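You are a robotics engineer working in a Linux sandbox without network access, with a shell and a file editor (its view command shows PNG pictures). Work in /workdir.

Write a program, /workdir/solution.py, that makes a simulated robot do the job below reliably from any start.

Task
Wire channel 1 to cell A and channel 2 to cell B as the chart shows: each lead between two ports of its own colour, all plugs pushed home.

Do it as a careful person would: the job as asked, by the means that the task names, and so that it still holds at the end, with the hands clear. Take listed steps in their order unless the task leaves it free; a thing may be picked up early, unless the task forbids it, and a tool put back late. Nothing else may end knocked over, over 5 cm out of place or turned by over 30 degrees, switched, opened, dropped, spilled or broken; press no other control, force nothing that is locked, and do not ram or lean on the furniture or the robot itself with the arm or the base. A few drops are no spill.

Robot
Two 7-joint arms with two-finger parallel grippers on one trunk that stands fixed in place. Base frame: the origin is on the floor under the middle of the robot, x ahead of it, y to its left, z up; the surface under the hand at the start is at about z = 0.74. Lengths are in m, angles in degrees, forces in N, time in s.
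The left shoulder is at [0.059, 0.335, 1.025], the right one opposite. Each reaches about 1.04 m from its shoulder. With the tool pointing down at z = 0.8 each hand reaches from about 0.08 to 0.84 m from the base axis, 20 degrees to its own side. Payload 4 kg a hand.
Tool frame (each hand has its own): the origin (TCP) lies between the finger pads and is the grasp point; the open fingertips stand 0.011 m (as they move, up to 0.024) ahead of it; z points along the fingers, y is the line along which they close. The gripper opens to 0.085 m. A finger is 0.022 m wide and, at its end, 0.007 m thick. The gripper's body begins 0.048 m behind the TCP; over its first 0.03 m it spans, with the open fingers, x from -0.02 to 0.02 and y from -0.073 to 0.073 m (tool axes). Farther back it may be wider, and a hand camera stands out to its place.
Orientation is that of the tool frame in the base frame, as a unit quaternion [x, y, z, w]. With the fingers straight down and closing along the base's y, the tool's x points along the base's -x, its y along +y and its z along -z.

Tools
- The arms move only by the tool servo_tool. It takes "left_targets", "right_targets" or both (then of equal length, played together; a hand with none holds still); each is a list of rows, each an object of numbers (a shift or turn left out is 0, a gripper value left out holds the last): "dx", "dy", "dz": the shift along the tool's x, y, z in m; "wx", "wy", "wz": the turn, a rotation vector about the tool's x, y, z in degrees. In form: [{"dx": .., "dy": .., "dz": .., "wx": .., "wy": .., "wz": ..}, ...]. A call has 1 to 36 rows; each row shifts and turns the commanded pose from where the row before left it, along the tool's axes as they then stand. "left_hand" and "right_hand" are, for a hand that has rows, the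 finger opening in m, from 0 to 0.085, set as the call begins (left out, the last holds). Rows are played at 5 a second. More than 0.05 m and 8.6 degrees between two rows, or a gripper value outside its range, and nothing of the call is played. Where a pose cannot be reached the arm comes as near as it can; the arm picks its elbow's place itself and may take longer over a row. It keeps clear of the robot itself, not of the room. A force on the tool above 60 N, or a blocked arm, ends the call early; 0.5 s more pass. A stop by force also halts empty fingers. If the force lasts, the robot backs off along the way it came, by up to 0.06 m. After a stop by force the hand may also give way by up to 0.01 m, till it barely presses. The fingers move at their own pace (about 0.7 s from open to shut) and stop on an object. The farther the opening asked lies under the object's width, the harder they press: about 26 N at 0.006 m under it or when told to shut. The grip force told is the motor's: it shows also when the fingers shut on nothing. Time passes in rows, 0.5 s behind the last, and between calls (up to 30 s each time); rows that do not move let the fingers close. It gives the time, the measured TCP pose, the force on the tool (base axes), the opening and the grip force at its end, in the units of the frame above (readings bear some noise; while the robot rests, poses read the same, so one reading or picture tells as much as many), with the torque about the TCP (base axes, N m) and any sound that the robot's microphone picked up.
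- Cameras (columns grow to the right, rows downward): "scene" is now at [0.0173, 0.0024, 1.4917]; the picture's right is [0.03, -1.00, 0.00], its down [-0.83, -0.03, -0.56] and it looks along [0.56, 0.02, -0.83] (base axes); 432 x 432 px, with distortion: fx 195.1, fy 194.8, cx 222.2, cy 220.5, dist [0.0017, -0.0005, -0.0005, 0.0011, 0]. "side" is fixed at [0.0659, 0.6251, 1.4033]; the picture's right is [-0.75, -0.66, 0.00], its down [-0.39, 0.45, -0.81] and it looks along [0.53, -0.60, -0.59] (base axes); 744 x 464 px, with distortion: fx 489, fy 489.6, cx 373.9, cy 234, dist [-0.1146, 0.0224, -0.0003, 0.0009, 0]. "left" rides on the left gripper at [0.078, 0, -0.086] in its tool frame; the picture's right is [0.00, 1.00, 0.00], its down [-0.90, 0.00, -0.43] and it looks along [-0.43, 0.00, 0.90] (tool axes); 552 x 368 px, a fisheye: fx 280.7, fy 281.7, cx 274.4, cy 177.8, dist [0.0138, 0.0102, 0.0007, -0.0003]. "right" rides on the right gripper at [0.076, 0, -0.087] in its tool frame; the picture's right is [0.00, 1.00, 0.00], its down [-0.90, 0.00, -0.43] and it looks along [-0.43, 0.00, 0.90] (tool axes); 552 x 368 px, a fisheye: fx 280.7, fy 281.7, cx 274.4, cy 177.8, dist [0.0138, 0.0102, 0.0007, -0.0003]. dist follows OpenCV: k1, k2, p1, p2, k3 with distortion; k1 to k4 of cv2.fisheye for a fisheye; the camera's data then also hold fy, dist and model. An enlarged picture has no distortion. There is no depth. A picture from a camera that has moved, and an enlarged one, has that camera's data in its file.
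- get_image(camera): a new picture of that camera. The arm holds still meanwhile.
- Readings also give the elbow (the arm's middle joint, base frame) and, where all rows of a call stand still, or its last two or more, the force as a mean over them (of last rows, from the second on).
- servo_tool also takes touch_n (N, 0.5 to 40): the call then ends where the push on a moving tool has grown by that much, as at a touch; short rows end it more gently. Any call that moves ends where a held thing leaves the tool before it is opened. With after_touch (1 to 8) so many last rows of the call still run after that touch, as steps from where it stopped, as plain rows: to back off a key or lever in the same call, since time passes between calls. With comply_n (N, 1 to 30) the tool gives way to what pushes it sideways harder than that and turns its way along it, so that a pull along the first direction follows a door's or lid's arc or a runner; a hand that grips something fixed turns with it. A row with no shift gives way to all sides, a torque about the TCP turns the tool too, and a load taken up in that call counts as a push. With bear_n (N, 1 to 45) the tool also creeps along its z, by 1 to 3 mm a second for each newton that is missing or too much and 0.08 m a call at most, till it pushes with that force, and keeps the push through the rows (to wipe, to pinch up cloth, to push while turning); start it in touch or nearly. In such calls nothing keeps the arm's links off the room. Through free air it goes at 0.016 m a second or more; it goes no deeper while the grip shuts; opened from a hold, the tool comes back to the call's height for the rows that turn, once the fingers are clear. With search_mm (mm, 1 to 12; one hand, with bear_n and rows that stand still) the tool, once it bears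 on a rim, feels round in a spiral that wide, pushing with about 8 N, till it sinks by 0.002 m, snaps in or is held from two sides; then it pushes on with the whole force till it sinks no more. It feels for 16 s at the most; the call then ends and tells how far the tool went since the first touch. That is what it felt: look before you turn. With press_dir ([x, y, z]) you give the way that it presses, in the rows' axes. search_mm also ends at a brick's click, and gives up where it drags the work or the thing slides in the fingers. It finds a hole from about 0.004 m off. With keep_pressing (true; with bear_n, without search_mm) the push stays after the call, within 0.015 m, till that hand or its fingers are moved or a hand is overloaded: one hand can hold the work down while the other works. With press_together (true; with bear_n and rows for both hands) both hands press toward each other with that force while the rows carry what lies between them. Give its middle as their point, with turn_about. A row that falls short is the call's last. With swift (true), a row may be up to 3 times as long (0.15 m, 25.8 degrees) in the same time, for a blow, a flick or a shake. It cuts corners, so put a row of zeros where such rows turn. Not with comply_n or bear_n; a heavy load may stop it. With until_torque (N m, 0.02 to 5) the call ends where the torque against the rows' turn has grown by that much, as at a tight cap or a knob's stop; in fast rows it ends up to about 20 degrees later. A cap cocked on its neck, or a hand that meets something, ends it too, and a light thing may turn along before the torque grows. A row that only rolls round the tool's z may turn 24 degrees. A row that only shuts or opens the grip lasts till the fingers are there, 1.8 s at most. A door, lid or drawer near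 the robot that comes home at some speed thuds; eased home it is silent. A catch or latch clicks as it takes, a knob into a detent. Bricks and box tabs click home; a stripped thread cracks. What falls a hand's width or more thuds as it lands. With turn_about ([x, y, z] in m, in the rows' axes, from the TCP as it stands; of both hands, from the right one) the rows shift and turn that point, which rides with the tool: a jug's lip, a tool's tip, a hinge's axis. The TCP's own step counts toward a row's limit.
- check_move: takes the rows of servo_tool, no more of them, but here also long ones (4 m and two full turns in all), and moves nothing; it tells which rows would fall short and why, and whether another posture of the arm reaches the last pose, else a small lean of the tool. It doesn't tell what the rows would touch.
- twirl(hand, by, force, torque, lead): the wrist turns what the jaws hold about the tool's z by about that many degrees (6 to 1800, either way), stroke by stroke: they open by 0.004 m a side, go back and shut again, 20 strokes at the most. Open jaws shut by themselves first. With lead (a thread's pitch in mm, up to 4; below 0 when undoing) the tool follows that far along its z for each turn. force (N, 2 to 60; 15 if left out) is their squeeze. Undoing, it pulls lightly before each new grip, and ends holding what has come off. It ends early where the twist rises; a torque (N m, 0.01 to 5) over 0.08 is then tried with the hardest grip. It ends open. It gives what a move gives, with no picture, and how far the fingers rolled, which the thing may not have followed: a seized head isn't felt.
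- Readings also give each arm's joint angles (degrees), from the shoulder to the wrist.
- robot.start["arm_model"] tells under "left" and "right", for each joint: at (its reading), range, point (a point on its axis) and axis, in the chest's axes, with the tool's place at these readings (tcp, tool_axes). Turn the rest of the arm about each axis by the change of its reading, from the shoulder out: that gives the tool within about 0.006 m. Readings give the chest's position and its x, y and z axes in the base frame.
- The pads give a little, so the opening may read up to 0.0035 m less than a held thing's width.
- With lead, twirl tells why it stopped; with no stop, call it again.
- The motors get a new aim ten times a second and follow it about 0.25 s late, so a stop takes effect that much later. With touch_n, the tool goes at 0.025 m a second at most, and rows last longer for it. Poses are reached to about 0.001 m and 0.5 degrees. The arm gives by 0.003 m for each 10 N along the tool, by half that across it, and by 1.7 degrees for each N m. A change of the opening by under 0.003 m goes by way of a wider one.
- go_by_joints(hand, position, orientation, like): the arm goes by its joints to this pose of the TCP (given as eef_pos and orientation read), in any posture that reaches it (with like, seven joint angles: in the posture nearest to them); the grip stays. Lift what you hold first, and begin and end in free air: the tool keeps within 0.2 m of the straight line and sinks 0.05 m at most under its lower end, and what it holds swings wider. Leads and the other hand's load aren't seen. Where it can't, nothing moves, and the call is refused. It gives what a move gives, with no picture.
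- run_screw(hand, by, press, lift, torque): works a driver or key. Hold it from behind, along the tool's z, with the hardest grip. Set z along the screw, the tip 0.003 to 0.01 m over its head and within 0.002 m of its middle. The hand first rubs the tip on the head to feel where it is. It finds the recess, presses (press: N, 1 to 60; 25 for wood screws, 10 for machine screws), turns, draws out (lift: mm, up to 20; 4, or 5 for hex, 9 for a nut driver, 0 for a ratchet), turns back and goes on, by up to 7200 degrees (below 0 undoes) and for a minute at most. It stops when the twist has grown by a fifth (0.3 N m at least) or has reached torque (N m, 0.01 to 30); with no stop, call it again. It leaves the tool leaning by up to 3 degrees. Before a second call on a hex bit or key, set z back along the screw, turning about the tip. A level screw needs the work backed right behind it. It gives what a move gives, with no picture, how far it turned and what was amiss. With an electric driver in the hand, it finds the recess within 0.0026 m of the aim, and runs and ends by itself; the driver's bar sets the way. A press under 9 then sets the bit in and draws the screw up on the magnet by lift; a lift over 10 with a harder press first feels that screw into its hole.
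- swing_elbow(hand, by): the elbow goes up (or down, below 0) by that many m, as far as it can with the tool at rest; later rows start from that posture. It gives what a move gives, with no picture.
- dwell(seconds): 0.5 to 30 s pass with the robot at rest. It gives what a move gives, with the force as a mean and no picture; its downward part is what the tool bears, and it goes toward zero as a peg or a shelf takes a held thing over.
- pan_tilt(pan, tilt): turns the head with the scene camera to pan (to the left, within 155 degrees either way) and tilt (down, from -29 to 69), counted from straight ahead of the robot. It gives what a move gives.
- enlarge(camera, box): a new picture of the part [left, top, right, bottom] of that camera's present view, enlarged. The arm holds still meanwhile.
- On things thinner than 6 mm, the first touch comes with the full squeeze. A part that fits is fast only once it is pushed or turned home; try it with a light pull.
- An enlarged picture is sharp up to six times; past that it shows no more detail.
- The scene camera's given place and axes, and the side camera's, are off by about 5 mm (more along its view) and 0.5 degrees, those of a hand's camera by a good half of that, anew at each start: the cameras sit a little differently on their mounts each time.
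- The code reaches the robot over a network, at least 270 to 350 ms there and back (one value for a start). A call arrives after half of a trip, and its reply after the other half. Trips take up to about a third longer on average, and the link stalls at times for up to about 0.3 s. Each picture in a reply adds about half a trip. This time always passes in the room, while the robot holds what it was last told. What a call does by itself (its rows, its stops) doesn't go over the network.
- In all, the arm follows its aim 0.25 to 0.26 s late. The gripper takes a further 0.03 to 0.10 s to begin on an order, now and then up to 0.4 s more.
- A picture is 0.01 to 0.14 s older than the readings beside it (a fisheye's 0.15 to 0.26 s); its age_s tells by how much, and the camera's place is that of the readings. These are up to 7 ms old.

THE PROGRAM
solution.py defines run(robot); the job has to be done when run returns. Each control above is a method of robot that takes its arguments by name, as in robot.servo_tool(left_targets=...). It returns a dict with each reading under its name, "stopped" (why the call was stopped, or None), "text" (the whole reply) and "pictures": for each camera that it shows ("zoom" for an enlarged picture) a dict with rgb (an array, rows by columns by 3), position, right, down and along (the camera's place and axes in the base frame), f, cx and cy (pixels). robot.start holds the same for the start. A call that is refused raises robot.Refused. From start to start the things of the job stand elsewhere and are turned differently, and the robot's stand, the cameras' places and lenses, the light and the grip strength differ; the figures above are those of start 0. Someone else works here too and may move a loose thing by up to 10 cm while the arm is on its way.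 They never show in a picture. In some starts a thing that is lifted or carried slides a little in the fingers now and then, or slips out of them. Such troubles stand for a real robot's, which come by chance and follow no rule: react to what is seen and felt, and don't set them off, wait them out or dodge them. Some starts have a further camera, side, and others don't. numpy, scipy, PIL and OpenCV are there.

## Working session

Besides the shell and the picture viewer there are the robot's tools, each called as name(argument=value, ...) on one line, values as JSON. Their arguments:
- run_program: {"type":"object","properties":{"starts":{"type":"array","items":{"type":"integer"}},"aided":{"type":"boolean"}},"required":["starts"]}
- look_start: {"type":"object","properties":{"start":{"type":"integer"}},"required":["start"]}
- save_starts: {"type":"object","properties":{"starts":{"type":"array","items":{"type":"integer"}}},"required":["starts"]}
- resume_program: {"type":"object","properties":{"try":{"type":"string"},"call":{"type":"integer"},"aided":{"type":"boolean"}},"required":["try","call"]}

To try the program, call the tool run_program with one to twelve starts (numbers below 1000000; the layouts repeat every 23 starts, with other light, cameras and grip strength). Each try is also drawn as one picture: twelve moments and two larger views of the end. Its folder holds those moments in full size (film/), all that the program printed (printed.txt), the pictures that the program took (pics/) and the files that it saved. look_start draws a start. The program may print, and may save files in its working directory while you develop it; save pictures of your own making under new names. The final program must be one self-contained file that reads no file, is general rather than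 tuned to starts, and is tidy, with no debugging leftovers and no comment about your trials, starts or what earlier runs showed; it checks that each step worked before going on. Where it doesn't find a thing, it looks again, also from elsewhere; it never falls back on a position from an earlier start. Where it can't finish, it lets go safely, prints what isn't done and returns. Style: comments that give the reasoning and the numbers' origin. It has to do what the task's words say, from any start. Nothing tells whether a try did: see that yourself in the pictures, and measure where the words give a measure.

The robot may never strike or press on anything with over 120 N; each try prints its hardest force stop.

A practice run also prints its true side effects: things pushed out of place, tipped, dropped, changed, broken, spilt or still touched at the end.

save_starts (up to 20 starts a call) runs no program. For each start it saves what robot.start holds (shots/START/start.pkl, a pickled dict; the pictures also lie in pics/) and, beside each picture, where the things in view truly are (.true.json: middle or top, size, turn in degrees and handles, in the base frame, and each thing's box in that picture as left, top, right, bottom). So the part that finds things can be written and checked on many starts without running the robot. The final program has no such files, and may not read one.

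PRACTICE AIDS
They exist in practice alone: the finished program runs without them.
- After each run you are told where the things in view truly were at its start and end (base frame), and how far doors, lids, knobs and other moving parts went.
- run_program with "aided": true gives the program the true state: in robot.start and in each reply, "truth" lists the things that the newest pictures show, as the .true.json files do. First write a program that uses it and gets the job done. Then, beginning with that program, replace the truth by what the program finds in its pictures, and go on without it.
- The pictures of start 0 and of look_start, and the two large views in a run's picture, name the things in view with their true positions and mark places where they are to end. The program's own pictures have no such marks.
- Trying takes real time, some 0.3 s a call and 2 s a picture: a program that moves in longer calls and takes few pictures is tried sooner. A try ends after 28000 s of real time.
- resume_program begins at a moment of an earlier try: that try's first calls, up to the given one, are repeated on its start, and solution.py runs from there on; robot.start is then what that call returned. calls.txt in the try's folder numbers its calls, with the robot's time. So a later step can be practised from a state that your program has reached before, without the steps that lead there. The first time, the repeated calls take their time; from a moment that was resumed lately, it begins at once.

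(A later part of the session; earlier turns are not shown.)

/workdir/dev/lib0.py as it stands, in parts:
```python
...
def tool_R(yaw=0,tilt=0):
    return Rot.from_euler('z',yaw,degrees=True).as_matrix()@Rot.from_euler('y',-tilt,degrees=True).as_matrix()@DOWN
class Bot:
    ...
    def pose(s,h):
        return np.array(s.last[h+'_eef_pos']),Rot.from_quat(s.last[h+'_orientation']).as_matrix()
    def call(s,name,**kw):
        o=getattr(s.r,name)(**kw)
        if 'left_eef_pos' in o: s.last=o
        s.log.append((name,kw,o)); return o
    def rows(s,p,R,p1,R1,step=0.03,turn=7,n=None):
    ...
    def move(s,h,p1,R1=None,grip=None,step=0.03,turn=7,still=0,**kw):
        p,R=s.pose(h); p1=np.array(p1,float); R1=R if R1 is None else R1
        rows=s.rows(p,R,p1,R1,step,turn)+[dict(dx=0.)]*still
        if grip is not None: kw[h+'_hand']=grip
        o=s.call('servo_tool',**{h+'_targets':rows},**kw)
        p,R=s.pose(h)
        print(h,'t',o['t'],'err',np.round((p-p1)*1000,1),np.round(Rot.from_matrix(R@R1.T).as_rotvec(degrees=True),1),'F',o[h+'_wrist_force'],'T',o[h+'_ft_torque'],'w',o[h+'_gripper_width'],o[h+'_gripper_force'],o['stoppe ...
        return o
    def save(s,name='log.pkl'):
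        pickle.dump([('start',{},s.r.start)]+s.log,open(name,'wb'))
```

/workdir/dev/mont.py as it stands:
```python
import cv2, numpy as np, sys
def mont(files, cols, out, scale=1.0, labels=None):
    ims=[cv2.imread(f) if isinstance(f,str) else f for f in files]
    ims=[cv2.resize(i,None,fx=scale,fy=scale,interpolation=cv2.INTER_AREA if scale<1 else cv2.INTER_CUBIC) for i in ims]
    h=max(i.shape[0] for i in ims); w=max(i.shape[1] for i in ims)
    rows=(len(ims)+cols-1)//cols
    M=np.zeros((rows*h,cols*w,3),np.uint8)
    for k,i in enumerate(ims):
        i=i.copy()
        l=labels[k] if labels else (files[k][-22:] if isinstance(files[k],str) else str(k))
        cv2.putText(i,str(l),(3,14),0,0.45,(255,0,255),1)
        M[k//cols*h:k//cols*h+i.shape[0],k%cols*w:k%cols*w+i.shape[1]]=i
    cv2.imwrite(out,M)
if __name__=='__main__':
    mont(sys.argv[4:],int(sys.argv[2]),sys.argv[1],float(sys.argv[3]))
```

View /workdir/dev/m.png

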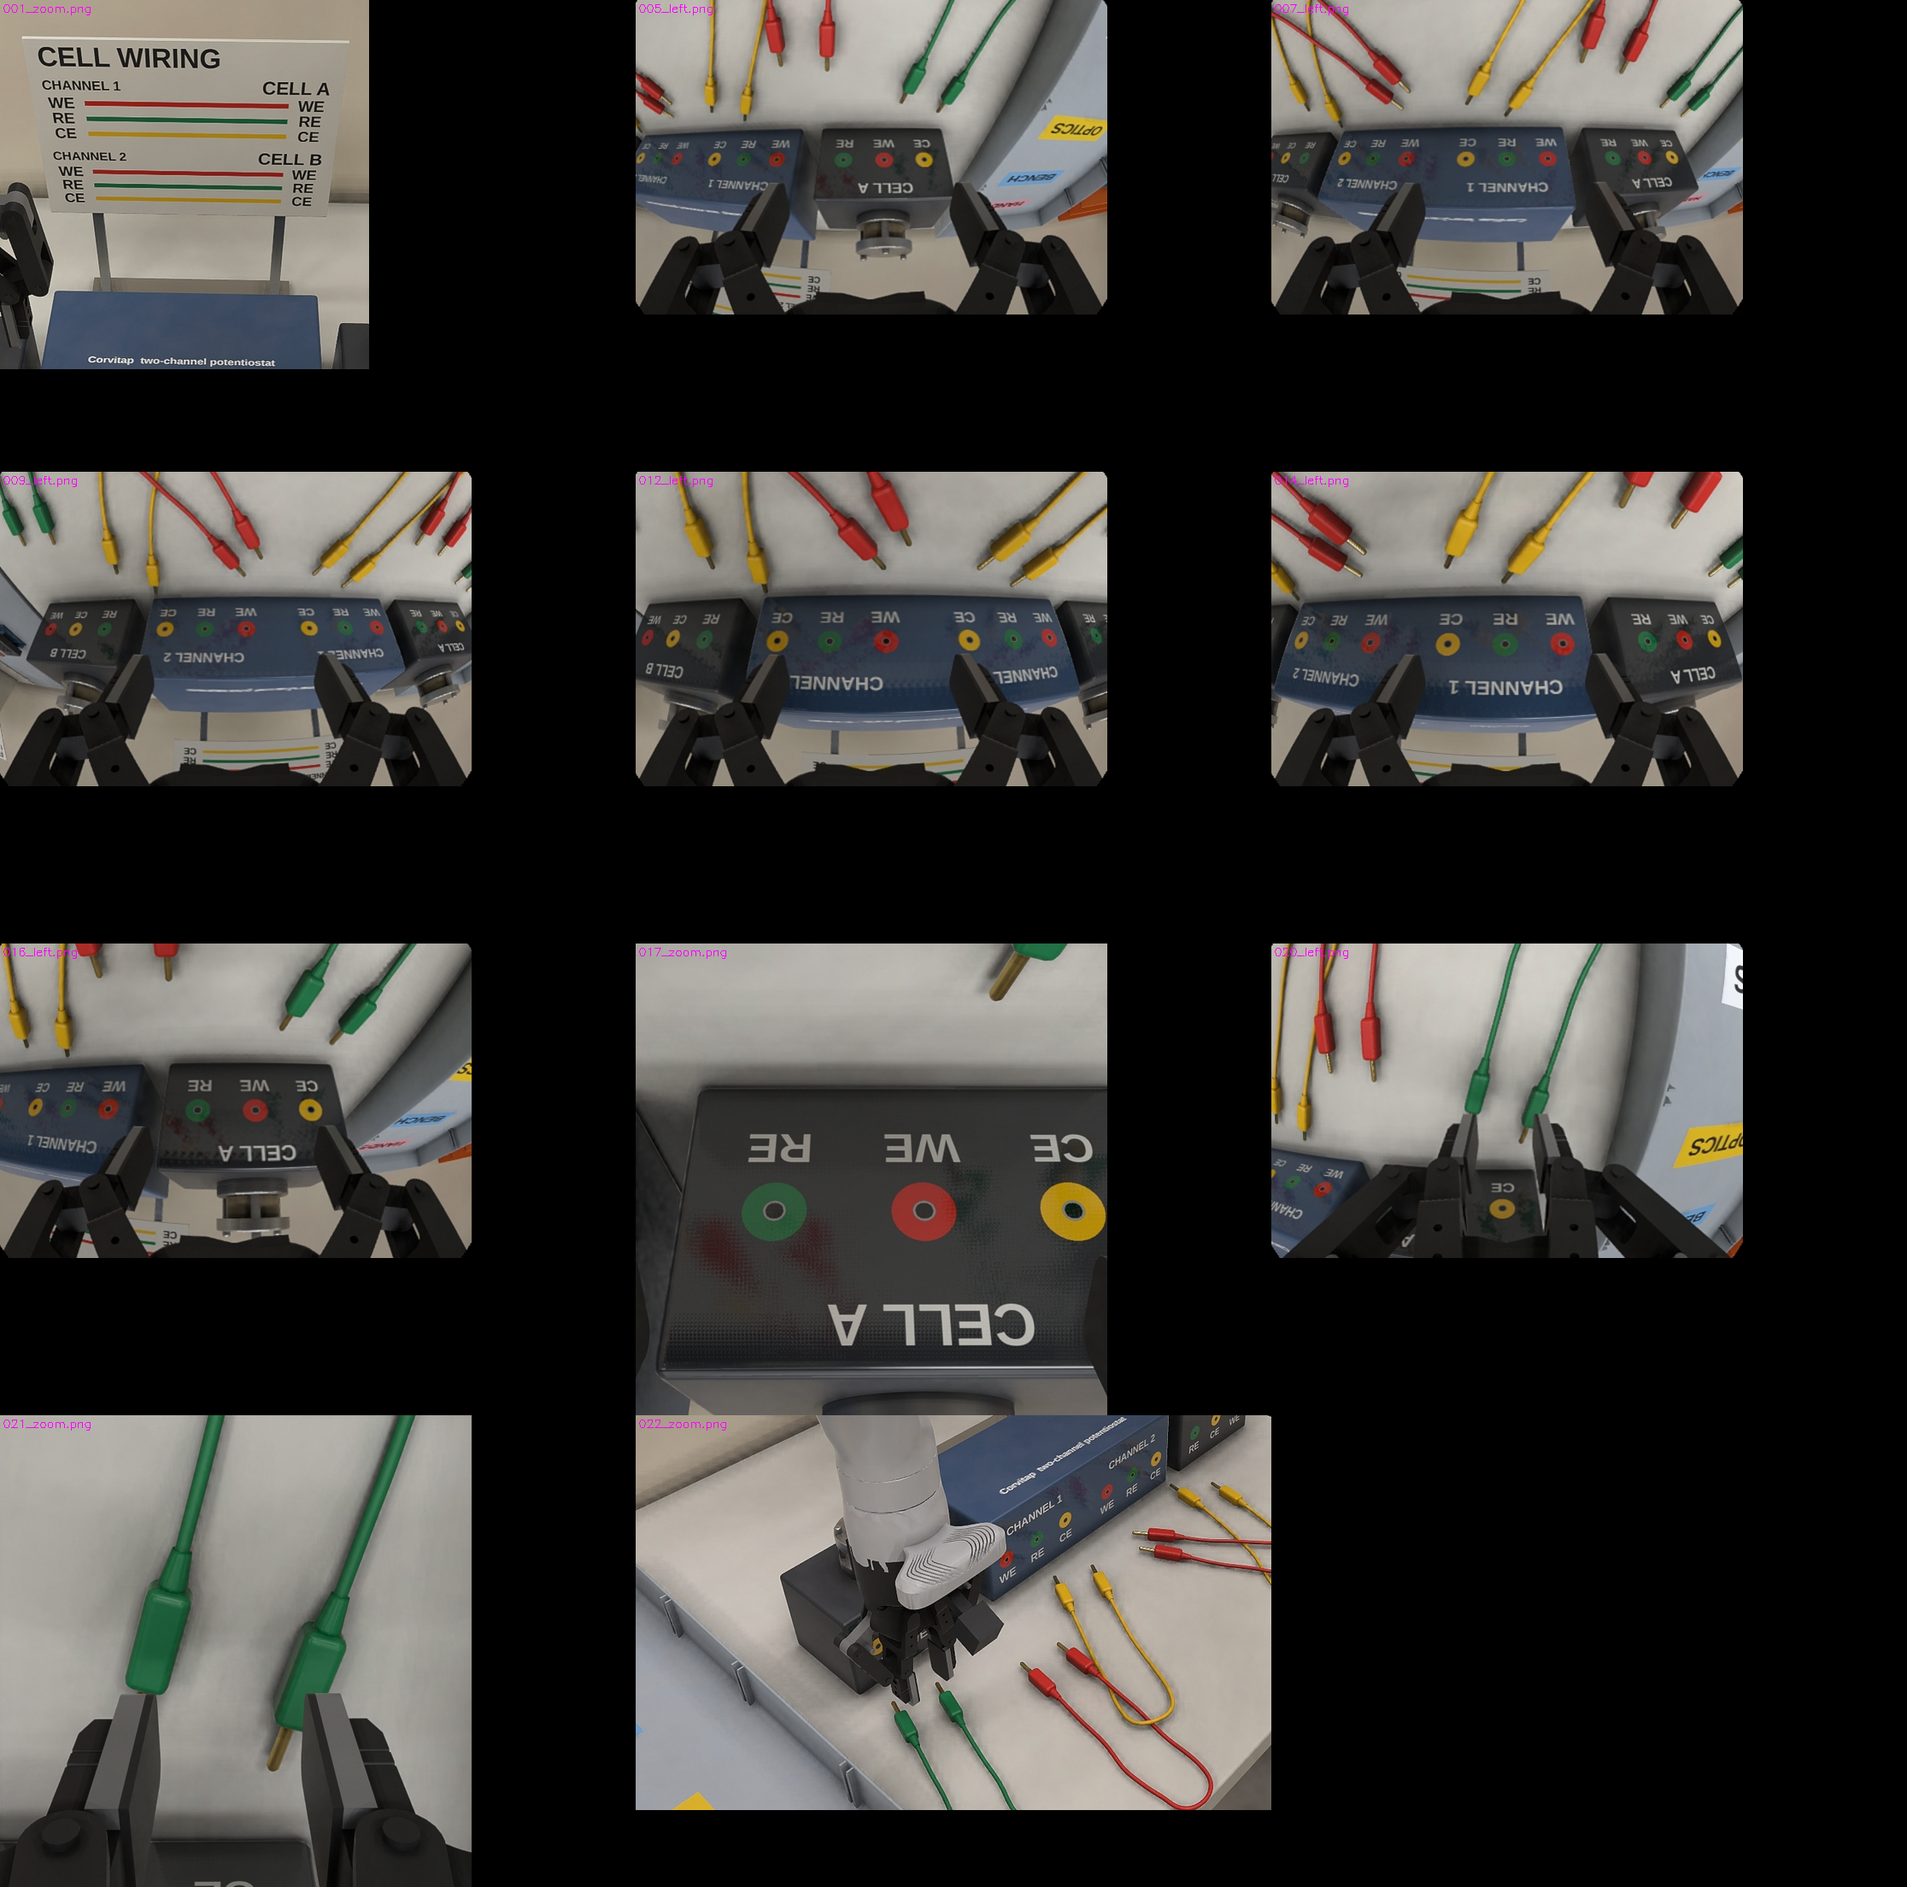

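```bash
cd /workdir; cat > dev/cam.py <<'E'
import numpy as np, cv2, json, pickle
class Cam:
    def __init__(s,p):
        s.p=p; s.o=np.array(p['position'],float)
        M=np.array([p['right'],p['down'],p['along']],float).T
        U,_,Vt=np.linalg.svd(M); s.R=U@Vt
        s.K=np.array([[p['f'],0,p['cx']],[0,p.get('fy',p['f']),p['cy']],[0,0,1.]])
        s.dist=np.array(p['dist'],float) if 'dist' in p and p['dist'] is not None else None
        s.fish=p.get('model')=='fisheye'; s.rgb=p.get('rgb')
    def project(s,X):
        X=np.asarray(X,float); c=(X.reshape(-1,3)-s.o)@s.R
        if s.fish:
            r=np.hypot(c[:,0],c[:,1])+1e-12; th=np.arctan2(r,c[:,2]); k=s.dist
            d=th*(1+k[0]*th**2+k[1]*th**4+k[2]*th**6+k[3]*th**8); xy=c[:,:2]*(d/r)[:,None]
        else:
            xy=c[:,:2]/c[:,2:]
            if s.dist is not None:
                k=s.dist;x,y=xy.T;r2=x*x+y*y;g=1+k[0]*r2+k[1]*r2**2+k[4]*r2**3
                xy=np.c_[x*g+2*k[2]*x*y+k[3]*(r2+2*x*x),y*g+k[2]*(r2+2*y*y)+2*k[3]*x*y]
        return (xy*[s.K[0,0],s.K[1,1]]+s.K[:2,2]).reshape(X.shape[:-1]+(2,))
    def ray(s,uv):
        uv=np.asarray(uv,float); q=uv.reshape(-1,1,2)
        if s.fish: xy=cv2.fisheye.undistortPoints(q,s.K,s.dist)
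        else: xy=cv2.undistortPoints(q,s.K,s.dist)
        d=np.c_[xy.reshape(-1,2),np.ones(len(q))]@s.R.T
        return (d/np.linalg.norm(d,axis=1,keepdims=True)).reshape(uv.shape[:-1]+(3,))
    def on_z(s,uv,z):
        d=s.ray(uv); return s.o+d*((z-s.o[2])/d[...,2:])
def load(png):
    p=json.load(open(png[:-4]+'.json')); p['rgb']=cv2.imread(png)[:,:,::-1].copy(); return Cam(p)
def tri(os,ds):
    A=sum(np.eye(3)-np.outer(d,d) for d in ds); b=sum((np.eye(3)-np.outer(d,d))@o for o,d in zip(os,ds))
    X=np.linalg.solve(A,b); return X,[np.linalg.norm(np.cross(X-o,d)) for o,d in zip(os,ds)]
def rect(c,o,ex,ey,w,h,res):
    u,v=np.meshgrid(np.arange(w)*res,np.arange(h)*res)
    X=np.array(o)+u[...,None]*np.array(ex)+v[...,None]*np.array(ey)
    uv=c.project(X).astype(np.float32)
    return cv2.remap(c.rgb,uv[...,0],uv[...,1],cv2.INTER_CUBIC)
E
cd dev; python3 - <<'E'
from cam import *
P='../runs/003_start0/pics/'
s=2232/1932
def px(x,y,c,r): return (x*s-744*c,y*s-552*r)
C={k:load(P+f'{k:03d}_left.png') for k in (5,7,9,12,14,16)}
pos={5:(1,0),7:(2,0),9:(0,1),12:(1,1),14:(2,1),16:(0,2)}
obs={'A_CE':{5:(936,161),7:(1693,159),14:(1737,646),16:(314,1124)},'A_WE':{5:(895,161),7:(1666,159),14:(1706,648),16:(258,1124)},'A_RE':{5:(854,161),7:(1633,159),14:(1669,649),16:(200,1124)},
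'1WE':{5:(787,161),7:(1568,160),14:(1583,651),12:(1062,645)},'1RE':{7:(1527,160),14:(1524,652),12:(1027,647)},'1CE':{7:(1485,160),14:(1466,652),12:(982,648),9:(313,636)},
'2WE':{7:(1424,160),14:(1388,650),12:(897,649),9:(249,637)},'2RE':{14:(1349,649),12:(840,649),9:(207,637)},'2CE':{14:(1318,648),12:(787,649),9:(167,637)},'BRE':{12:(713,647),9:(106,637)},'BCE':{12:(681,647),9:(76,637)},'BWE':{12:(656,646),9:(51,637)}}
for n,o in obs.items():
    X,r=tri([C[k].o for k in o],[C[k].ray(px(*o[k],*pos[k])) for k in o]); print(n,X.round(4),np.round(r,4))
E
```

```text
A_CE [0.6144 0.3183 0.7816] [0.0005 0.0006 0.0007 0.0005]
A_WE [0.6139 0.2761 0.7818] [0.0003 0.0006 0.0004 0.0002]
A_RE [0.6139 0.2344 0.7816] [0.0002 0.0004 0.0003 0.0003]
1WE [0.6153 0.1618 0.7809] [0.0005 0.0006 0.0005 0.0006]
1RE [0.6144 0.1199 0.7818] [0.0004 0.0005 0.    ]
1CE [0.6147 0.0776 0.7816] [0.0002 0.0002 0.0002 0.0002]
2WE [0.615  0.0112 0.7816] [0.0004 0.0004 0.0003 0.0005]
2RE [ 0.6149 -0.0309  0.7816] [0.0001 0.0003 0.0003]
2CE [ 0.6147 -0.0727  0.7819] [0. 0. 0.]
BRE [ 0.6133 -0.1448  0.7826] [0.0002 0.0002]
BCE [ 0.6138 -0.1876  0.783 ] [0.0003 0.0003]
BWE [ 0.6162 -0.232   0.7818] [0.0005 0.0005]
```

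```bash
cd /workdir/dev; python3 - <<'E'
from cam import *
P='../runs/003_start0/pics/'
ims=[]
for k in (5,9):
    c=load(P+f'{k:03d}_left.png')
    im=rect(c,[0.6147,0.40,0.88],[0,-1,0],[0,0,-1],1400,320,0.0005)[:,:,::-1].copy()
    for z in np.arange(0.74,0.88,0.02):
        v=int(round((0.88-z)/0.0005)); cv2.line(im,(0,v),(30,v),(255,0,255)); cv2.putText(im,f'{z:.2f}',(32,v+4),0,0.4,(255,0,255))
    ims.append(im)
c=load(P+'021_zoom.png')
im=rect(c,[0.60,0.37,0.746],[0,-1,0],[-1,0,0],700,600,0.00015)[:,:,::-1].copy()
c=load(P+'017_zoom.png')
im2=rect(c,[0.6147,0.33,0.83],[0,-1,0],[0,0,-1],700,600,0.00015)[:,:,::-1].copy()
cv2.imwrite('m.png',np.vstack(ims+[np.hstack([im,im2])]))
E
```

```text
(no output)
```

View /workdir/dev/m.png

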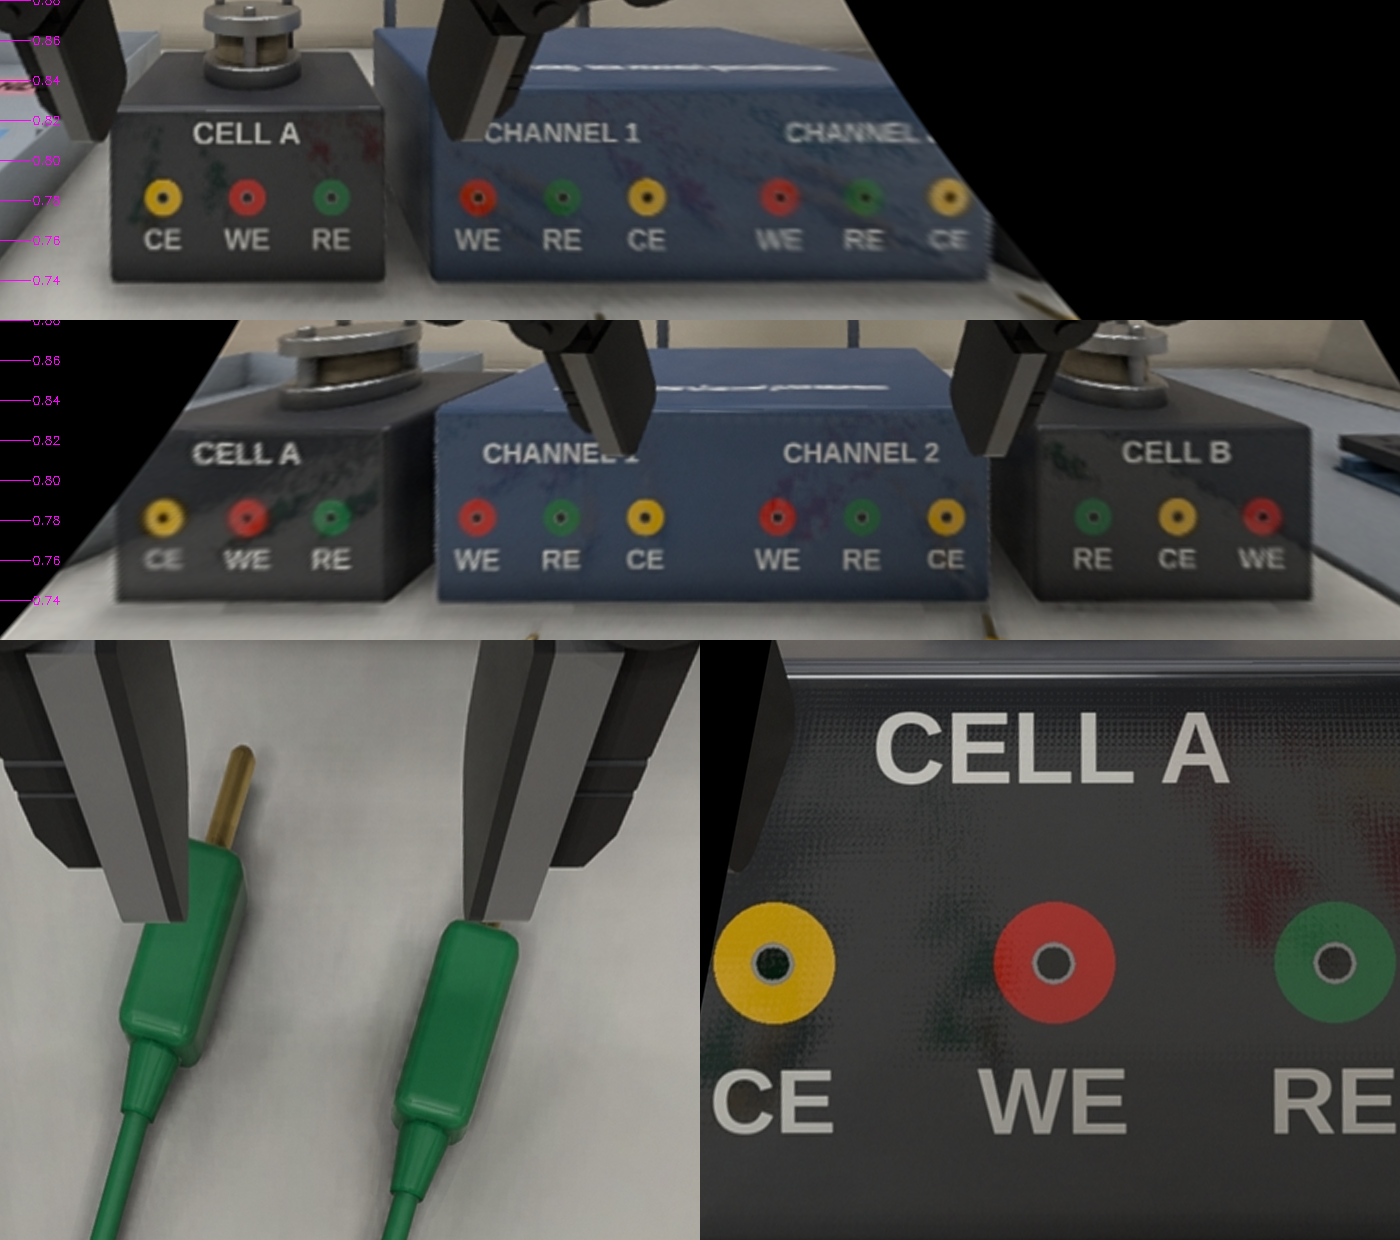

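```bash
cd /workdir; cat dev/lib0.py > solution.py; cat >> solution.py <<'E'
def run(robot):
    b=Bot(robot)
    def zero(n=2,**kw):
        o=b.call('servo_tool',left_targets=[dict(dx=0.)]*n,**kw); print('  still',o['t'],o['left_eef_pos'],o['left_wrist_force'],o['left_gripper_width'],o['left_gripper_force'])
    def truth(o):
        for t in o.get('truth',[]) if isinstance(o.get('truth'),list) else o.get('truth',{}).get('things',[]):
            if t['name']=='green banana plug' and t['centre'][1]>0: print('   ',t)
    T=20
    b.move('left',[0.42,0.30,0.80],tool_R(0,T),grip=0.012)
    zero();zero();zero()
    b.move('left',[0.42,0.30,0.80],tool_R(0,T)); zero()
    b.move('left',[0.42,0.30,0.80],tool_R(0,T)); zero()
    b.move('left',[0.42,0.29,0.78],tool_R(0,T),still=2); zero()
    o=b.move('left',[0.42,0.29,0.75],tool_R(0,T),step=0.002,touch_n=2); print(o['text']); zero()
    yaw=-17; a=np.array([np.cos(np.radians(yaw)),np.sin(np.radians(yaw)),0])
    R=tool_R(yaw,T)
    g=np.array([0.55,0.301,0.746])-0.004*a
    tipc=g.copy(); tipc[2]=0.741+0.011*np.sin(np.radians(T))
    p=tipc-0.0235*R[:,2]
    b.move('left',[0.44,0.29,0.82],R,grip=0.028)
    b.move('left',p+[0,0,0.04],R,still=2)
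    o=b.call('get_image',camera='left')
    b.move('left',p+[0,0,0.01],R,still=1)
    b.move('left',p,R,step=0.003,still=2)
    o=b.call('get_image',camera='left'); truth(o)
    zero(4,left_hand=0.0)
    o=b.call('get_image',camera='left'); truth(o)
    o=b.call('enlarge',camera='left',box=[214,140,334,320])
    b.move('left',p+[0,0,0.036],R,still=2)
    o=b.call('get_image',camera='left'); truth(o)
    off=R.T@(np.array([0.55,0.301,0.746])+0.0285*a-p)
    R=tool_R(0,T); port=np.array([0.6145,0.234,0.782])
    for k in range(2): b.move('left',port-[0.008,0,0]-R@off,R,still=2,step=0.015)
    o=b.call('get_image',camera='left'); truth(o)
    o=b.call('enlarge',camera='left',box=[214,140,334,320])
    o=b.call('enlarge',camera='side',box=[200,230,400,400])
    for k in range(14):
        p,_=b.pose('left')
        o=b.call('servo_tool',left_targets=b.rows(p,R,p+[0.002,0,0],R))
        print(k,o['left_eef_pos'],o['left_wrist_force'],o['left_ft_torque'],o['stopped'],[l for l in o['text'].split('\n') if 'sound' in l or 'hear' in l])
        if abs(o['left_wrist_force'][0])>25: break
    o=b.call('get_image',camera='left'); truth(o)
    o=b.call('enlarge',camera='left',box=[214,140,334,320])
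    o=b.call('enlarge',camera='side',box=[200,230,400,400])
    zero(3,left_hand=0.028)
    p,_=b.pose('left')
    b.move('left',p+[-0.02,0,0.06],R)
    o=b.call('get_image',camera='left'); truth(o)
    o=b.call('enlarge',camera='side',box=[200,230,400,400])
    b.save()
E
```

```text
(no output)
```

run_program(starts=[0], aided=true)

```text
start 0: the program ran to its end; ended at 58 s after 49 calls; force stops 0; side effects: none; picture: runs/004_start0/film.png
truly, at the start (base frame, m): red patch lead middle [0.456, -0.055, 0.745]; red banana plug middle [0.536, 0.013, 0.746], turned -64.0 degrees; red banana plug middle [0.56, -0.005, 0.746], turned -57.0 degrees; green patch lead middle [0.45, 0.352, 0.743]; green banana plug middle [0.562, 0.341, 0.746], turned -107.0 degrees; green banana plug middle [0.55, 0.301, 0.746], turned -107.0 degrees; yellow patch lead middle [0.459, -0.068, 0.743]; yellow banana plug middle [0.581, -0.082, 0.746], turned -100.0 degrees; yellow banana plug middle [0.547, -0.117, 0.746], turned -99.0 degrees; red patch lead middle [0.395, 0.22, 0.743]; red banana plug middle [0.509, 0.228, 0.746], turned -97.0 degrees; red banana plug middle [0.501, 0.186, 0.746], turned -95.0 degrees; green patch lead middle [0.385, -0.179, 0.743]; green banana plug middle [0.498, -0.174, 0.746], turned -99.0 degrees; green banana plug middle [0.492, -0.215, 0.746], turned -99.0 degrees; yellow patch lead middle [0.465, 0.161, 0.743]
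truly, at the end (base frame, m): red patch lead middle [0.456, -0.055, 0.745]; red banana plug middle [0.536, 0.013, 0.746], turned -64.0 degrees; red banana plug middle [0.56, -0.005, 0.746], turned -57.0 degrees; green patch lead middle [0.474, 0.272, 0.744]; green banana plug middle [0.569, 0.345, 0.746], turned -69.0 degrees; green banana plug middle [0.591, 0.236, 0.746], turned -93.0 degrees; yellow patch lead middle [0.459, -0.068, 0.743]; yellow banana plug middle [0.581, -0.082, 0.746], turned -100.0 degrees; yellow banana plug middle [0.547, -0.117, 0.746], turned -99.0 degrees; red patch lead middle [0.395, 0.221, 0.743]; red banana plug middle [0.509, 0.228, 0.746], turned -97.0 degrees; red banana plug middle [0.501, 0.186, 0.746], turned -95.0 degrees; green patch lead middle [0.385, -0.179, 0.743]; green banana plug middle [0.498, -0.174, 0.746], turned -99.0 degrees; green banana plug middle [0.492, -0.215, 0.746], turned -99.0 degrees; yellow patch lead middle [0.465, 0.161, 0.743]
4, 0.752]}
    {'name': 'green banana plug', 'centre': [0.551, 0.299, 0.781], 'size': [0.012, 0.012, 0.057], 'yaw': -107.0, 'tilt': 90, 'foot_top_z': [0.774, 0.787]}
left t 34.0 err [ 0.2 -0.2  0.5] [ 0.  -0.1  0. ] F [-0.6, -0.2, 0.2] T [0.01, 0.0, 0.0] w 0.0122 25.6 None []
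left t 35.5 err [0.1 1.  1.3] [-0.1 -0.1 -0. ] F [-0.3, 0.0, -0.5] T [-0.01, 0.0, 0.03] w 0.0122 25.8 None []
    {'name': 'green banana plug', 'centre': [0.569, 0.345, 0.746], 'size': [0.012, 0.012, 0.057], 'yaw': -71.0, 'tilt': 90, 'foot_top_z': [0.74, 0.752]}
    {'name': 'green banana plug', 'centre': [0.579, 0.235, 0.783], 'size': [0.012, 0.012, 0.057], 'yaw': -90.0, 'tilt': 90, 'foot_top_z': [0.777, 0.789]}
0 [0.5682, 0.2349, 0.8028] [0.1, -0.1, -0.6] [-0.01, -0.04, 0.03] None []
1 [0.5704, 0.2339, 0.8027] [-0.1, 0.2, 0.2] [0.0, -0.01, 0.03] None []
2 [0.5719, 0.2353, 0.8027] [-0.2, 0.4, -0.7] [0.01, -0.03, -0.02] None []
3 [0.5747, 0.2355, 0.8036] [0.6, 0.2, 0.4] [0.03, -0.01, 0.01] None []
4 [0.5759, 0.2355, 0.8034] [-0.7, -0.1, 0.7] [-0.01, 0.0, 0.03] None []
5 [0.5783, 0.2355, 0.8023] [-1.2, 0.3, -0.4] [-0.03, 0.02, -0.01] None []
6 [0.5785, 0.2355, 0.8025] [-3.1, 0.8, 0.5] [0.01, 0.05, 0.03] None []
7 [0.5786, 0.2353, 0.8025] [-7.0, -0.1, 2.0] [0.0, 0.06, 0.06] None []
8 [0.5786, 0.2352, 0.8025] [-9.8, 1.1, 1.8] [0.05, 0.12, 0.04] None []
9 [0.5787, 0.2351, 0.8024] [-11.1, 0.8, 2.8] [0.03, 0.13, 0.04] None []
10 [0.5788, 0.2351, 0.8024] [-16.6, 1.8, 5.0] [0.03, 0.16, 0.06] None []
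11 [0.5791, 0.2352, 0.8023] [-18.0, -0.6, 5.2] [0.03, 0.17, 0.01] None []
12 [0.5792, 0.2352, 0.802] [-20.7, 0.5, 5.9] [-0.02, 0.23, 0.02] None []
13 [0.58, 0.2351, 0.8004] [-24.8, 0.3, 5.3] [-0.01, 0.29, 0.01] None []
    {'name': 'green banana plug', 'centre': [0.569, 0.345, 0.746], 'size': [0.012, 0.012, 0.057], 'yaw': -70.0, 'tilt': 90, 'foot_top_z': [0.74, 0.752]}
    {'name': 'green banana plug', 'centre': [0.592, 0.235, 0.779], 'size': [0.012, 0.012, 0.057], 'yaw': -90.0, 'tilt': 91, 'foot_top_z': [0.773, 0.786]}
  still 55.4 [0.5805, 0.2351, 0.799] [-0.1, 0.6, -0.3] 0.0279 0.1
left t 56.8 err [12.   2.1  3.6] [-0.1 -1.5  0.3] F [-0.7, 0.1, -0.2] T [-0.03, 0.02, -0.01] w 0.0279 0.1 None []
    {'name': 'green banana plug', 'centre': [0.569, 0.345, 0.746], 'size': [0.012, 0.012, 0.057], 'yaw': -69.0, 'tilt': 90, 'foot_top_z': [0.74, 0.752]}
    {'name': 'green banana plug', 'centre': [0.591, 0.236, 0.746], 'size': [0.012, 0.012, 0.057], 'yaw': -93.0, 'tilt': 90, 'foot_top_z': [0.74, 0.752]}
```

```bash
cd /workdir; cut -c1-220 runs/004_start0/printed.txt | grep -v "^right\|^chest\|^head" | head -42; cd runs/004_start0/pics; python3 ../../../dev/mont.py ../../../dev/m.png 4 0.7 $(ls *.png | grep -v ^000)
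```

```text
left t 3.4 err [-1.3 -1.9 -0.9] [-0.1 -0.  -0.1] F [0.1, 0.7, -0.3] T [-0.01, 0.03, 0.01] w 0.0118 0.1 None []
  still 4.6 [0.4186, 0.2986, 0.7988] [-0.6, 0.2, 0.1] 0.0118 0.0
  still 5.9 [0.4186, 0.2986, 0.7989] [-0.4, 0.0, -0.9] 0.0118 0.1
  still 7.2 [0.4186, 0.2986, 0.7988] [0.3, -0.1, -0.5] 0.0118 0.0
left t 8.2 err [0.7 0.9 0.9] [ 0. -0.  0.] F [-0.5, 0.1, 0.8] T [-0.03, 0.03, 0.01] w 0.0118 0.1 None []
  still 9.4 [0.4205, 0.3007, 0.8007] [0.4, -1.2, -0.2] 0.0118 0.1
left t 10.4 err [ 0.7 -0.1 -0.3] [ 0. -0.  0.] F [0.7, -0.3, -0.2] T [-0.02, 0.01, 0.0] w 0.0118 0.2 None []
  still 11.7 [0.4208, 0.2999, 0.7998] [0.2, -0.3, 0.9] 0.0118 0.1
left t 13.1 err [0.3 0.7 0.8] [ 0.  -0.  -0.1] F [-0.2, 1.0, 0.0] T [-0.01, -0.01, -0.02] w 0.0118 0.1 None []
  still 14.4 [0.4202, 0.2908, 0.7808] [-0.1, 0.7, 0.9] 0.0118 0.0
left t 17.1 err [ 0.   0.9 16.6] [ 0.  -0.  -0.1] F [0.0, 0.4, 0.7] T [0.02, 0.02, 0.02] w 0.0118 0.0 stopped in row 9 (left hand): the force on the tool changed by as much as was asked; the commanded pose now lies on th
t: 17.1
left_eef_pos: [0.42, 0.2909, 0.7666]
left_orientation: [0.001, 0.985, 0.0, 0.174]
left_wrist_force: [0.0, 0.4, 0.7]
left_ft_torque: [0.02, 0.02, 0.02]
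left_gripper_width: 0.0118
left_gripper_force: 0.0
left_joint angles: [28.9, 36.7, 27.8, 142.8, 39.3, -21.1, 131.5]
left_elbow: [0.2842, 0.2144, 1.3605]
left joints allow a turn about the tool's z of: [80.0, -360.0]
stopped in row 9 (left hand): the force on the tool changed by as much as was asked; the commanded pose now lies on the row's line, as far along as the tool got
  still 18.4 [0.42, 0.2909, 0.7666] [0.2, 0.1, 0.4] 0.0118 0.0
left t 20.1 err [ 0.7 -1.9 -1.4] [0.3 0.2 0.5] F [0.3, 0.3, -0.5] T [-0.1, 0.0, -0.01] w 0.0279 0.1 None []
left t 22.2 err [ 0.1 -0.6  0.9] [-0.3  0.1  0.1] F [-0.9, -0.7, -1.1] T [0.0, 0.0, 0.01] w 0.0279 0.1 None []
left t 24.1 err [-0.5  1.1  0.4] [-0.3 -0.  -0.5] F [0.7, -0.3, -0.3] T [-0.01, 0.0, -0.01] w 0.0279 0.1 None []
left t 26.2 err [-0.7  1.5  0.5] [0.3 0.  0.1] F [0.0, -0.5, 0.5] T [-0.01, 0.0, -0.02] w 0.0279 0.0 None []
    {'name': 'green banana plug', 'centre': [0.562, 0.341, 0.746], 'size': [0.012, 0.012, 0.057], 'yaw': -107.0, 'tilt': 90, 'foot_top_z': [0.74, 0.752]}
    {'name': 'green banana plug', 'centre': [0.55, 0.301, 0.746], 'size': [0.012, 0.012, 0.057], 'yaw': -107.0, 'tilt': 90, 'foot_top_z': [0.74, 0.752]}
  still 28.6 [0.5379, 0.306, 0.7672] [-0.4, 0.0, -1.1] 0.0122 26.0
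    {'name': 'green banana plug', 'centre': [0.562, 0.341, 0.746], 'size': [0.012, 0.012, 0.057], 'yaw': -107.0, 'tilt': 90, 'foot_top_z': [0.74, 0.752]}
    {'name': 'green banana plug', 'centre': [0.55, 0.302, 0.746], 'size': [0.012, 0.012, 0.057], 'yaw': -107.0, 'tilt': 90, 'foot_top_z': [0.74, 0.752]}
left t 31.2 err [ 0.  -1.8 -1.1] [-0.1 -0.1  0.1] F [0.0, -0.4, -0.3] T [-0.01, 0.03, -0.01] w 0.0122 25.5 None []
    {'name': 'green banana plug', 'centre': [0.562, 0.341, 0.746], 'size': [0.012, 0.012, 0.057], 'yaw': -107.0, 'tilt': 90, 'foot_top_z': [0.74, 0.752]}
    {'name': 'green banana plug', 'centre': [0.551, 0.299, 0.781], 'size': [0.012, 0.012, 0.057], 'yaw': -107.0, 'tilt': 90, 'foot_top_z': [0.774, 0.787]}
left t 34.0 err [ 0.2 -0.2  0.5] [ 0.  -0.1  0. ] F [-0.6, -0.2, 0.2] T [0.01, 0.0, 0.0] w 0.0122 25.6 None []
left t 35.5 err [0.1 1.  1.3] [-0.1 -0.1 -0. ] F [-0.3, 0.0, -0.5] T [-0.01, 0.0, 0.03] w 0.0122 25.8 None []
    {'name': 'green banana plug', 'centre': [0.569, 0.345, 0.746], 'size': [0.012, 0.012, 0.057], 'yaw': -71.0, 'tilt': 90, 'foot_top_z': [0.74, 0.752]}
    {'name': 'green banana plug', 'centre': [0.579, 0.235, 0.783], 'size': [0.012, 0.012, 0.057], 'yaw': -90.0, 'tilt': 90, 'foot_top_z': [0.777, 0.789]}
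0 [0.5682, 0.2349, 0.8028] [0.1, -0.1, -0.6] [-0.01, -0.04, 0.03] None []
1 [0.5704, 0.2339, 0.8027] [-0.1, 0.2, 0.2] [0.0, -0.01, 0.03] None []
2 [0.5719, 0.2353, 0.8027] [-0.2, 0.4, -0.7] [0.01, -0.03, -0.02] None []
```

View /workdir/dev/m.png

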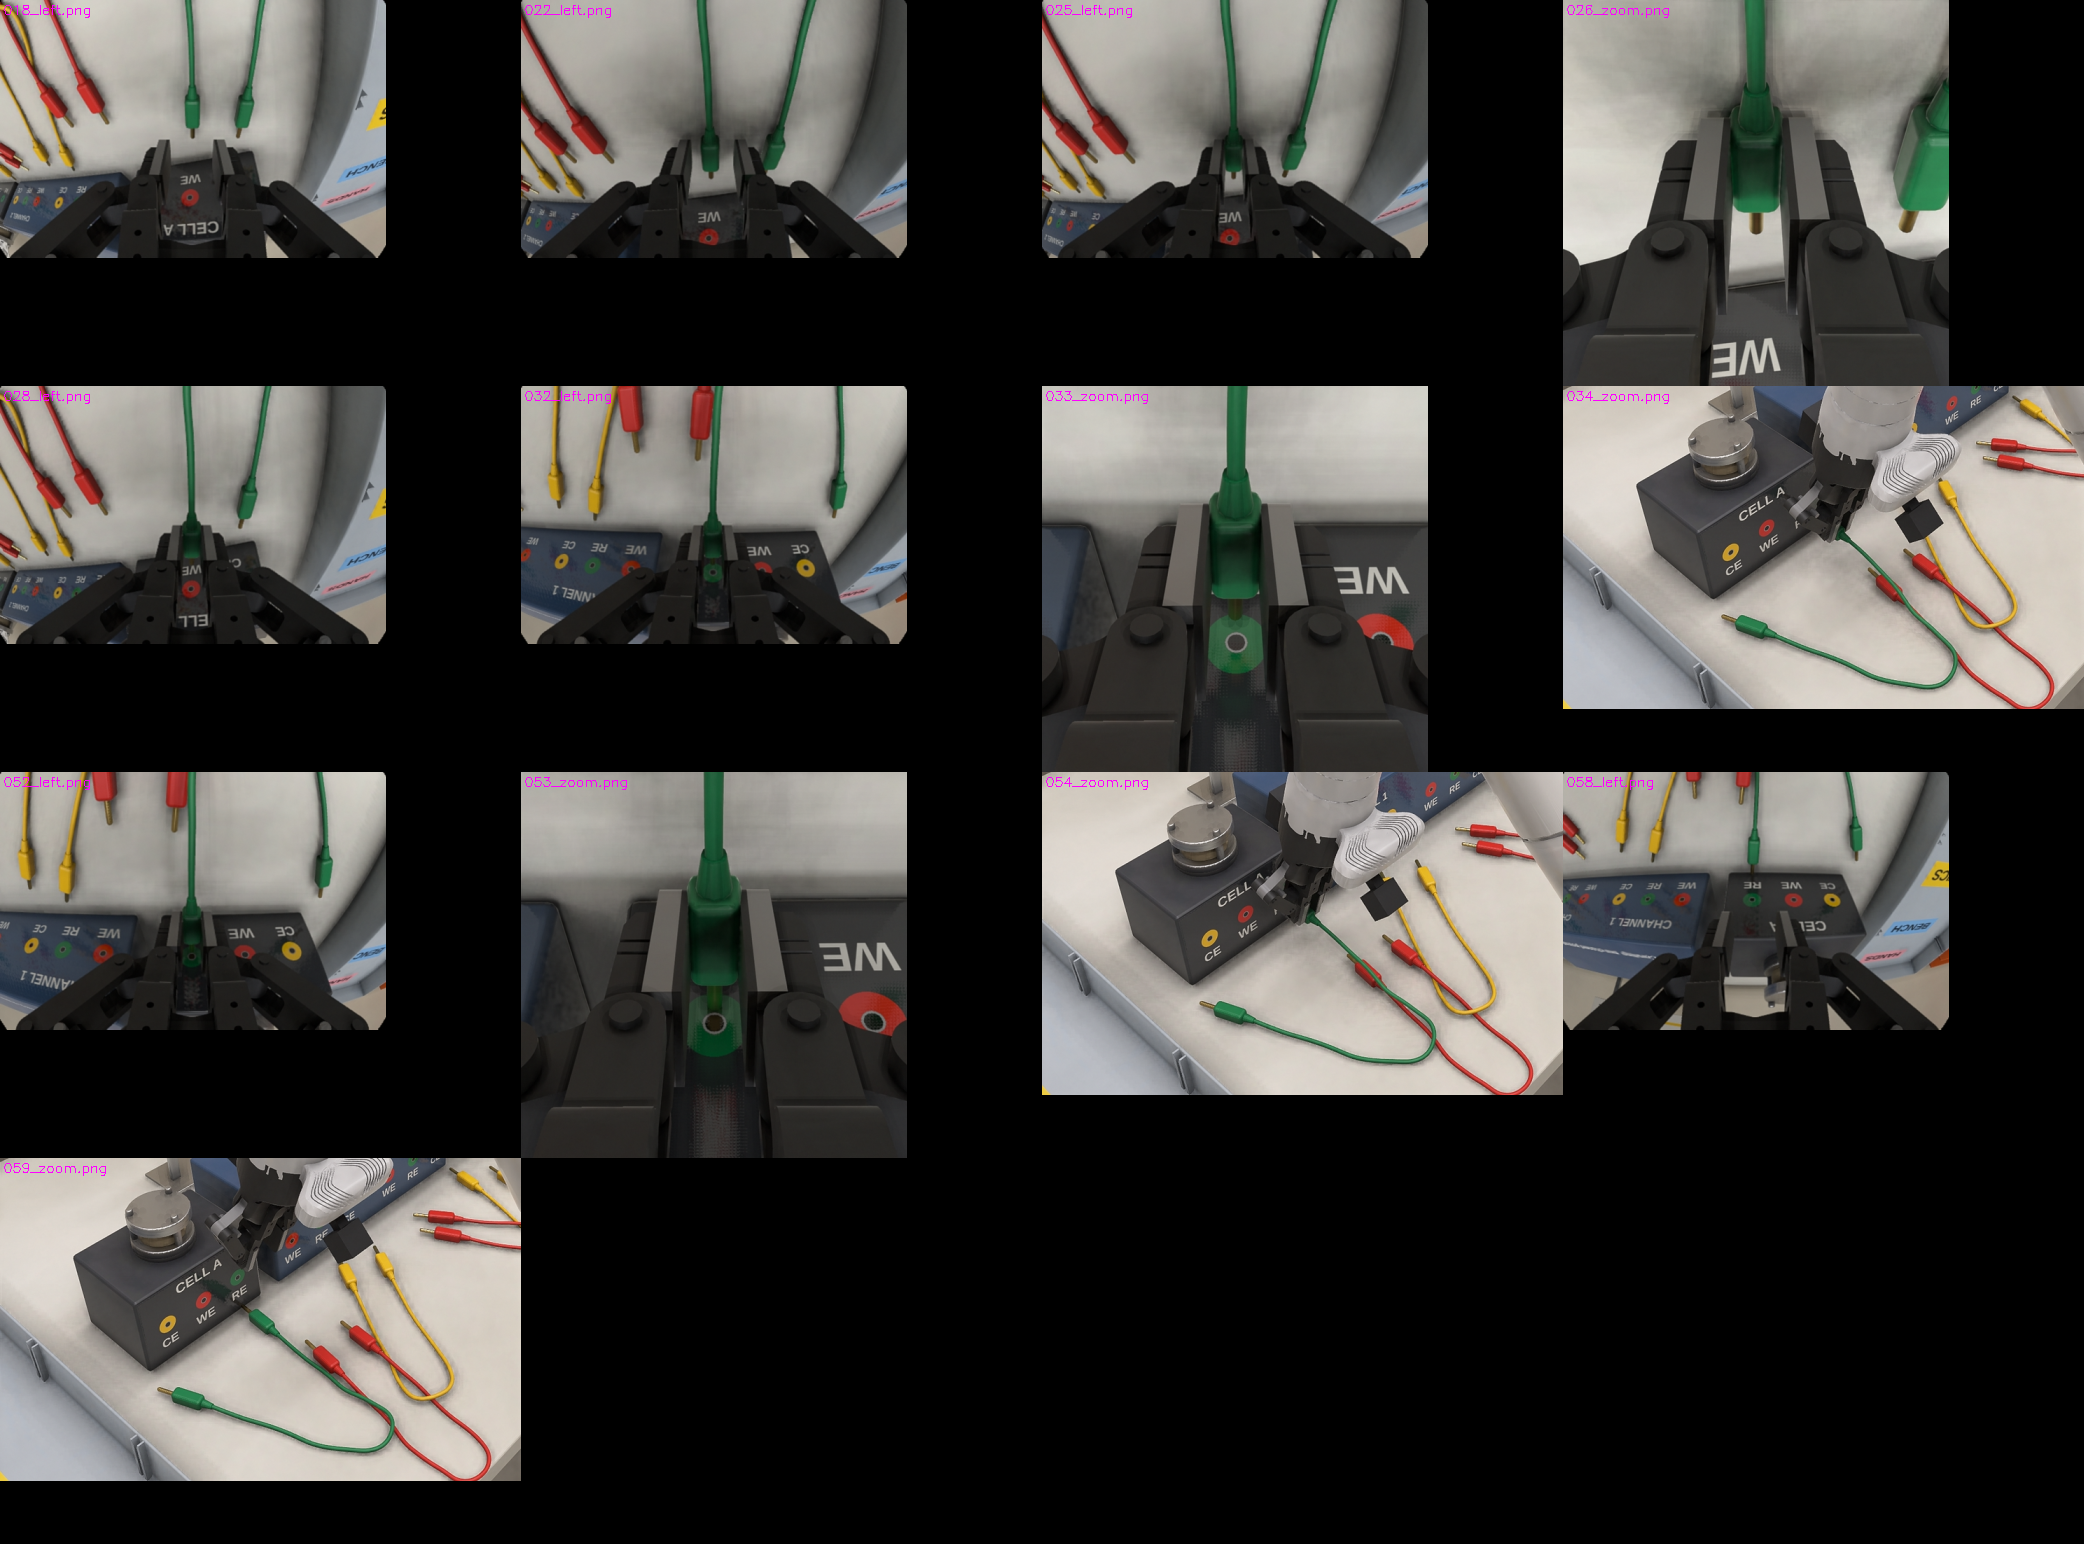

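```bash
cd /workdir; sed -n 22,32p runs/004_start0/calls.txt; cat dev/lib0.py > solution.py; cat >> solution.py <<'E'
def run(robot):
    b=Bot(robot)
    def zero(n=2,**kw):
        o=b.call('servo_tool',left_targets=[dict(dx=0.)]*n,**kw); print('  still',o['t'],o['left_eef_pos'],o['left_wrist_force'],o['left_gripper_width'],o['left_gripper_force']); return o
    def truth(o):
        for t in o.get('truth',[]):
            if t['name']=='green banana plug' and t['centre'][1]>0: print('   ',t['centre'],t['yaw'],t['tilt'])
    def extra(o): print([l for l in o['text'].split('\n') if not l.startswith(('left','right','chest','head','t:'))])
    p,R=b.pose('left')
    b.move('left',p+[0.004,0,0],R)
    d=R.T@[1,0,0]
    o=zero(5,bear_n=20,search_mm=4,press_dir=[float(x) for x in d]); extra(o)
    zero()
    o=b.call('get_image',camera='left'); truth(o)
    o=b.call('enlarge',camera='left',box=[234,160,314,290])
    o=b.call('enlarge',camera='side',box=[200,230,400,400])
    p,R=b.pose('left')
    for k in range(4):
        o=b.call('servo_tool',left_targets=b.rows(p,R,p+[0.002,0,0],R)+[dict(dx=0.)]*2)
        print(k,o['left_eef_pos'],o['left_wrist_force'],o['left_ft_torque']); extra(o)
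        if abs(o['left_wrist_force'][0])>25: break
    o=b.call('get_image',camera='left'); truth(o)
    for k in range(k+4):
        o=b.call('servo_tool',left_targets=b.rows(p,R,p-[0.002,0,0],R)+[dict(dx=0.)]*2)
        print(k,o['left_eef_pos'],o['left_wrist_force'],o['left_ft_torque']); extra(o)
    o=b.call('get_image',camera='left'); truth(o)
    o=zero(8,bear_n=20,press_dir=[float(x) for x in d]); extra(o)
    zero(3,left_hand=0.028)
    p,_=b.pose('left')
    b.move('left',p+[-0.02,0,0.06],R)
    o=b.call('get_image',camera='left'); truth(o)
    o=b.call('enlarge',camera='side',box=[200,230,400,400])
    b.save()
E
```

```text
22 31.2 s servo_tool
23 31.6 s get_image
24 34.0 s servo_tool
25 35.5 s servo_tool
26 35.8 s get_image
27 36.3 s enlarge
28 36.8 s enlarge
29 38.1 s servo_tool
30 39.2 s servo_tool
31 40.2 s servo_tool
32 41.3 s servo_tool
```

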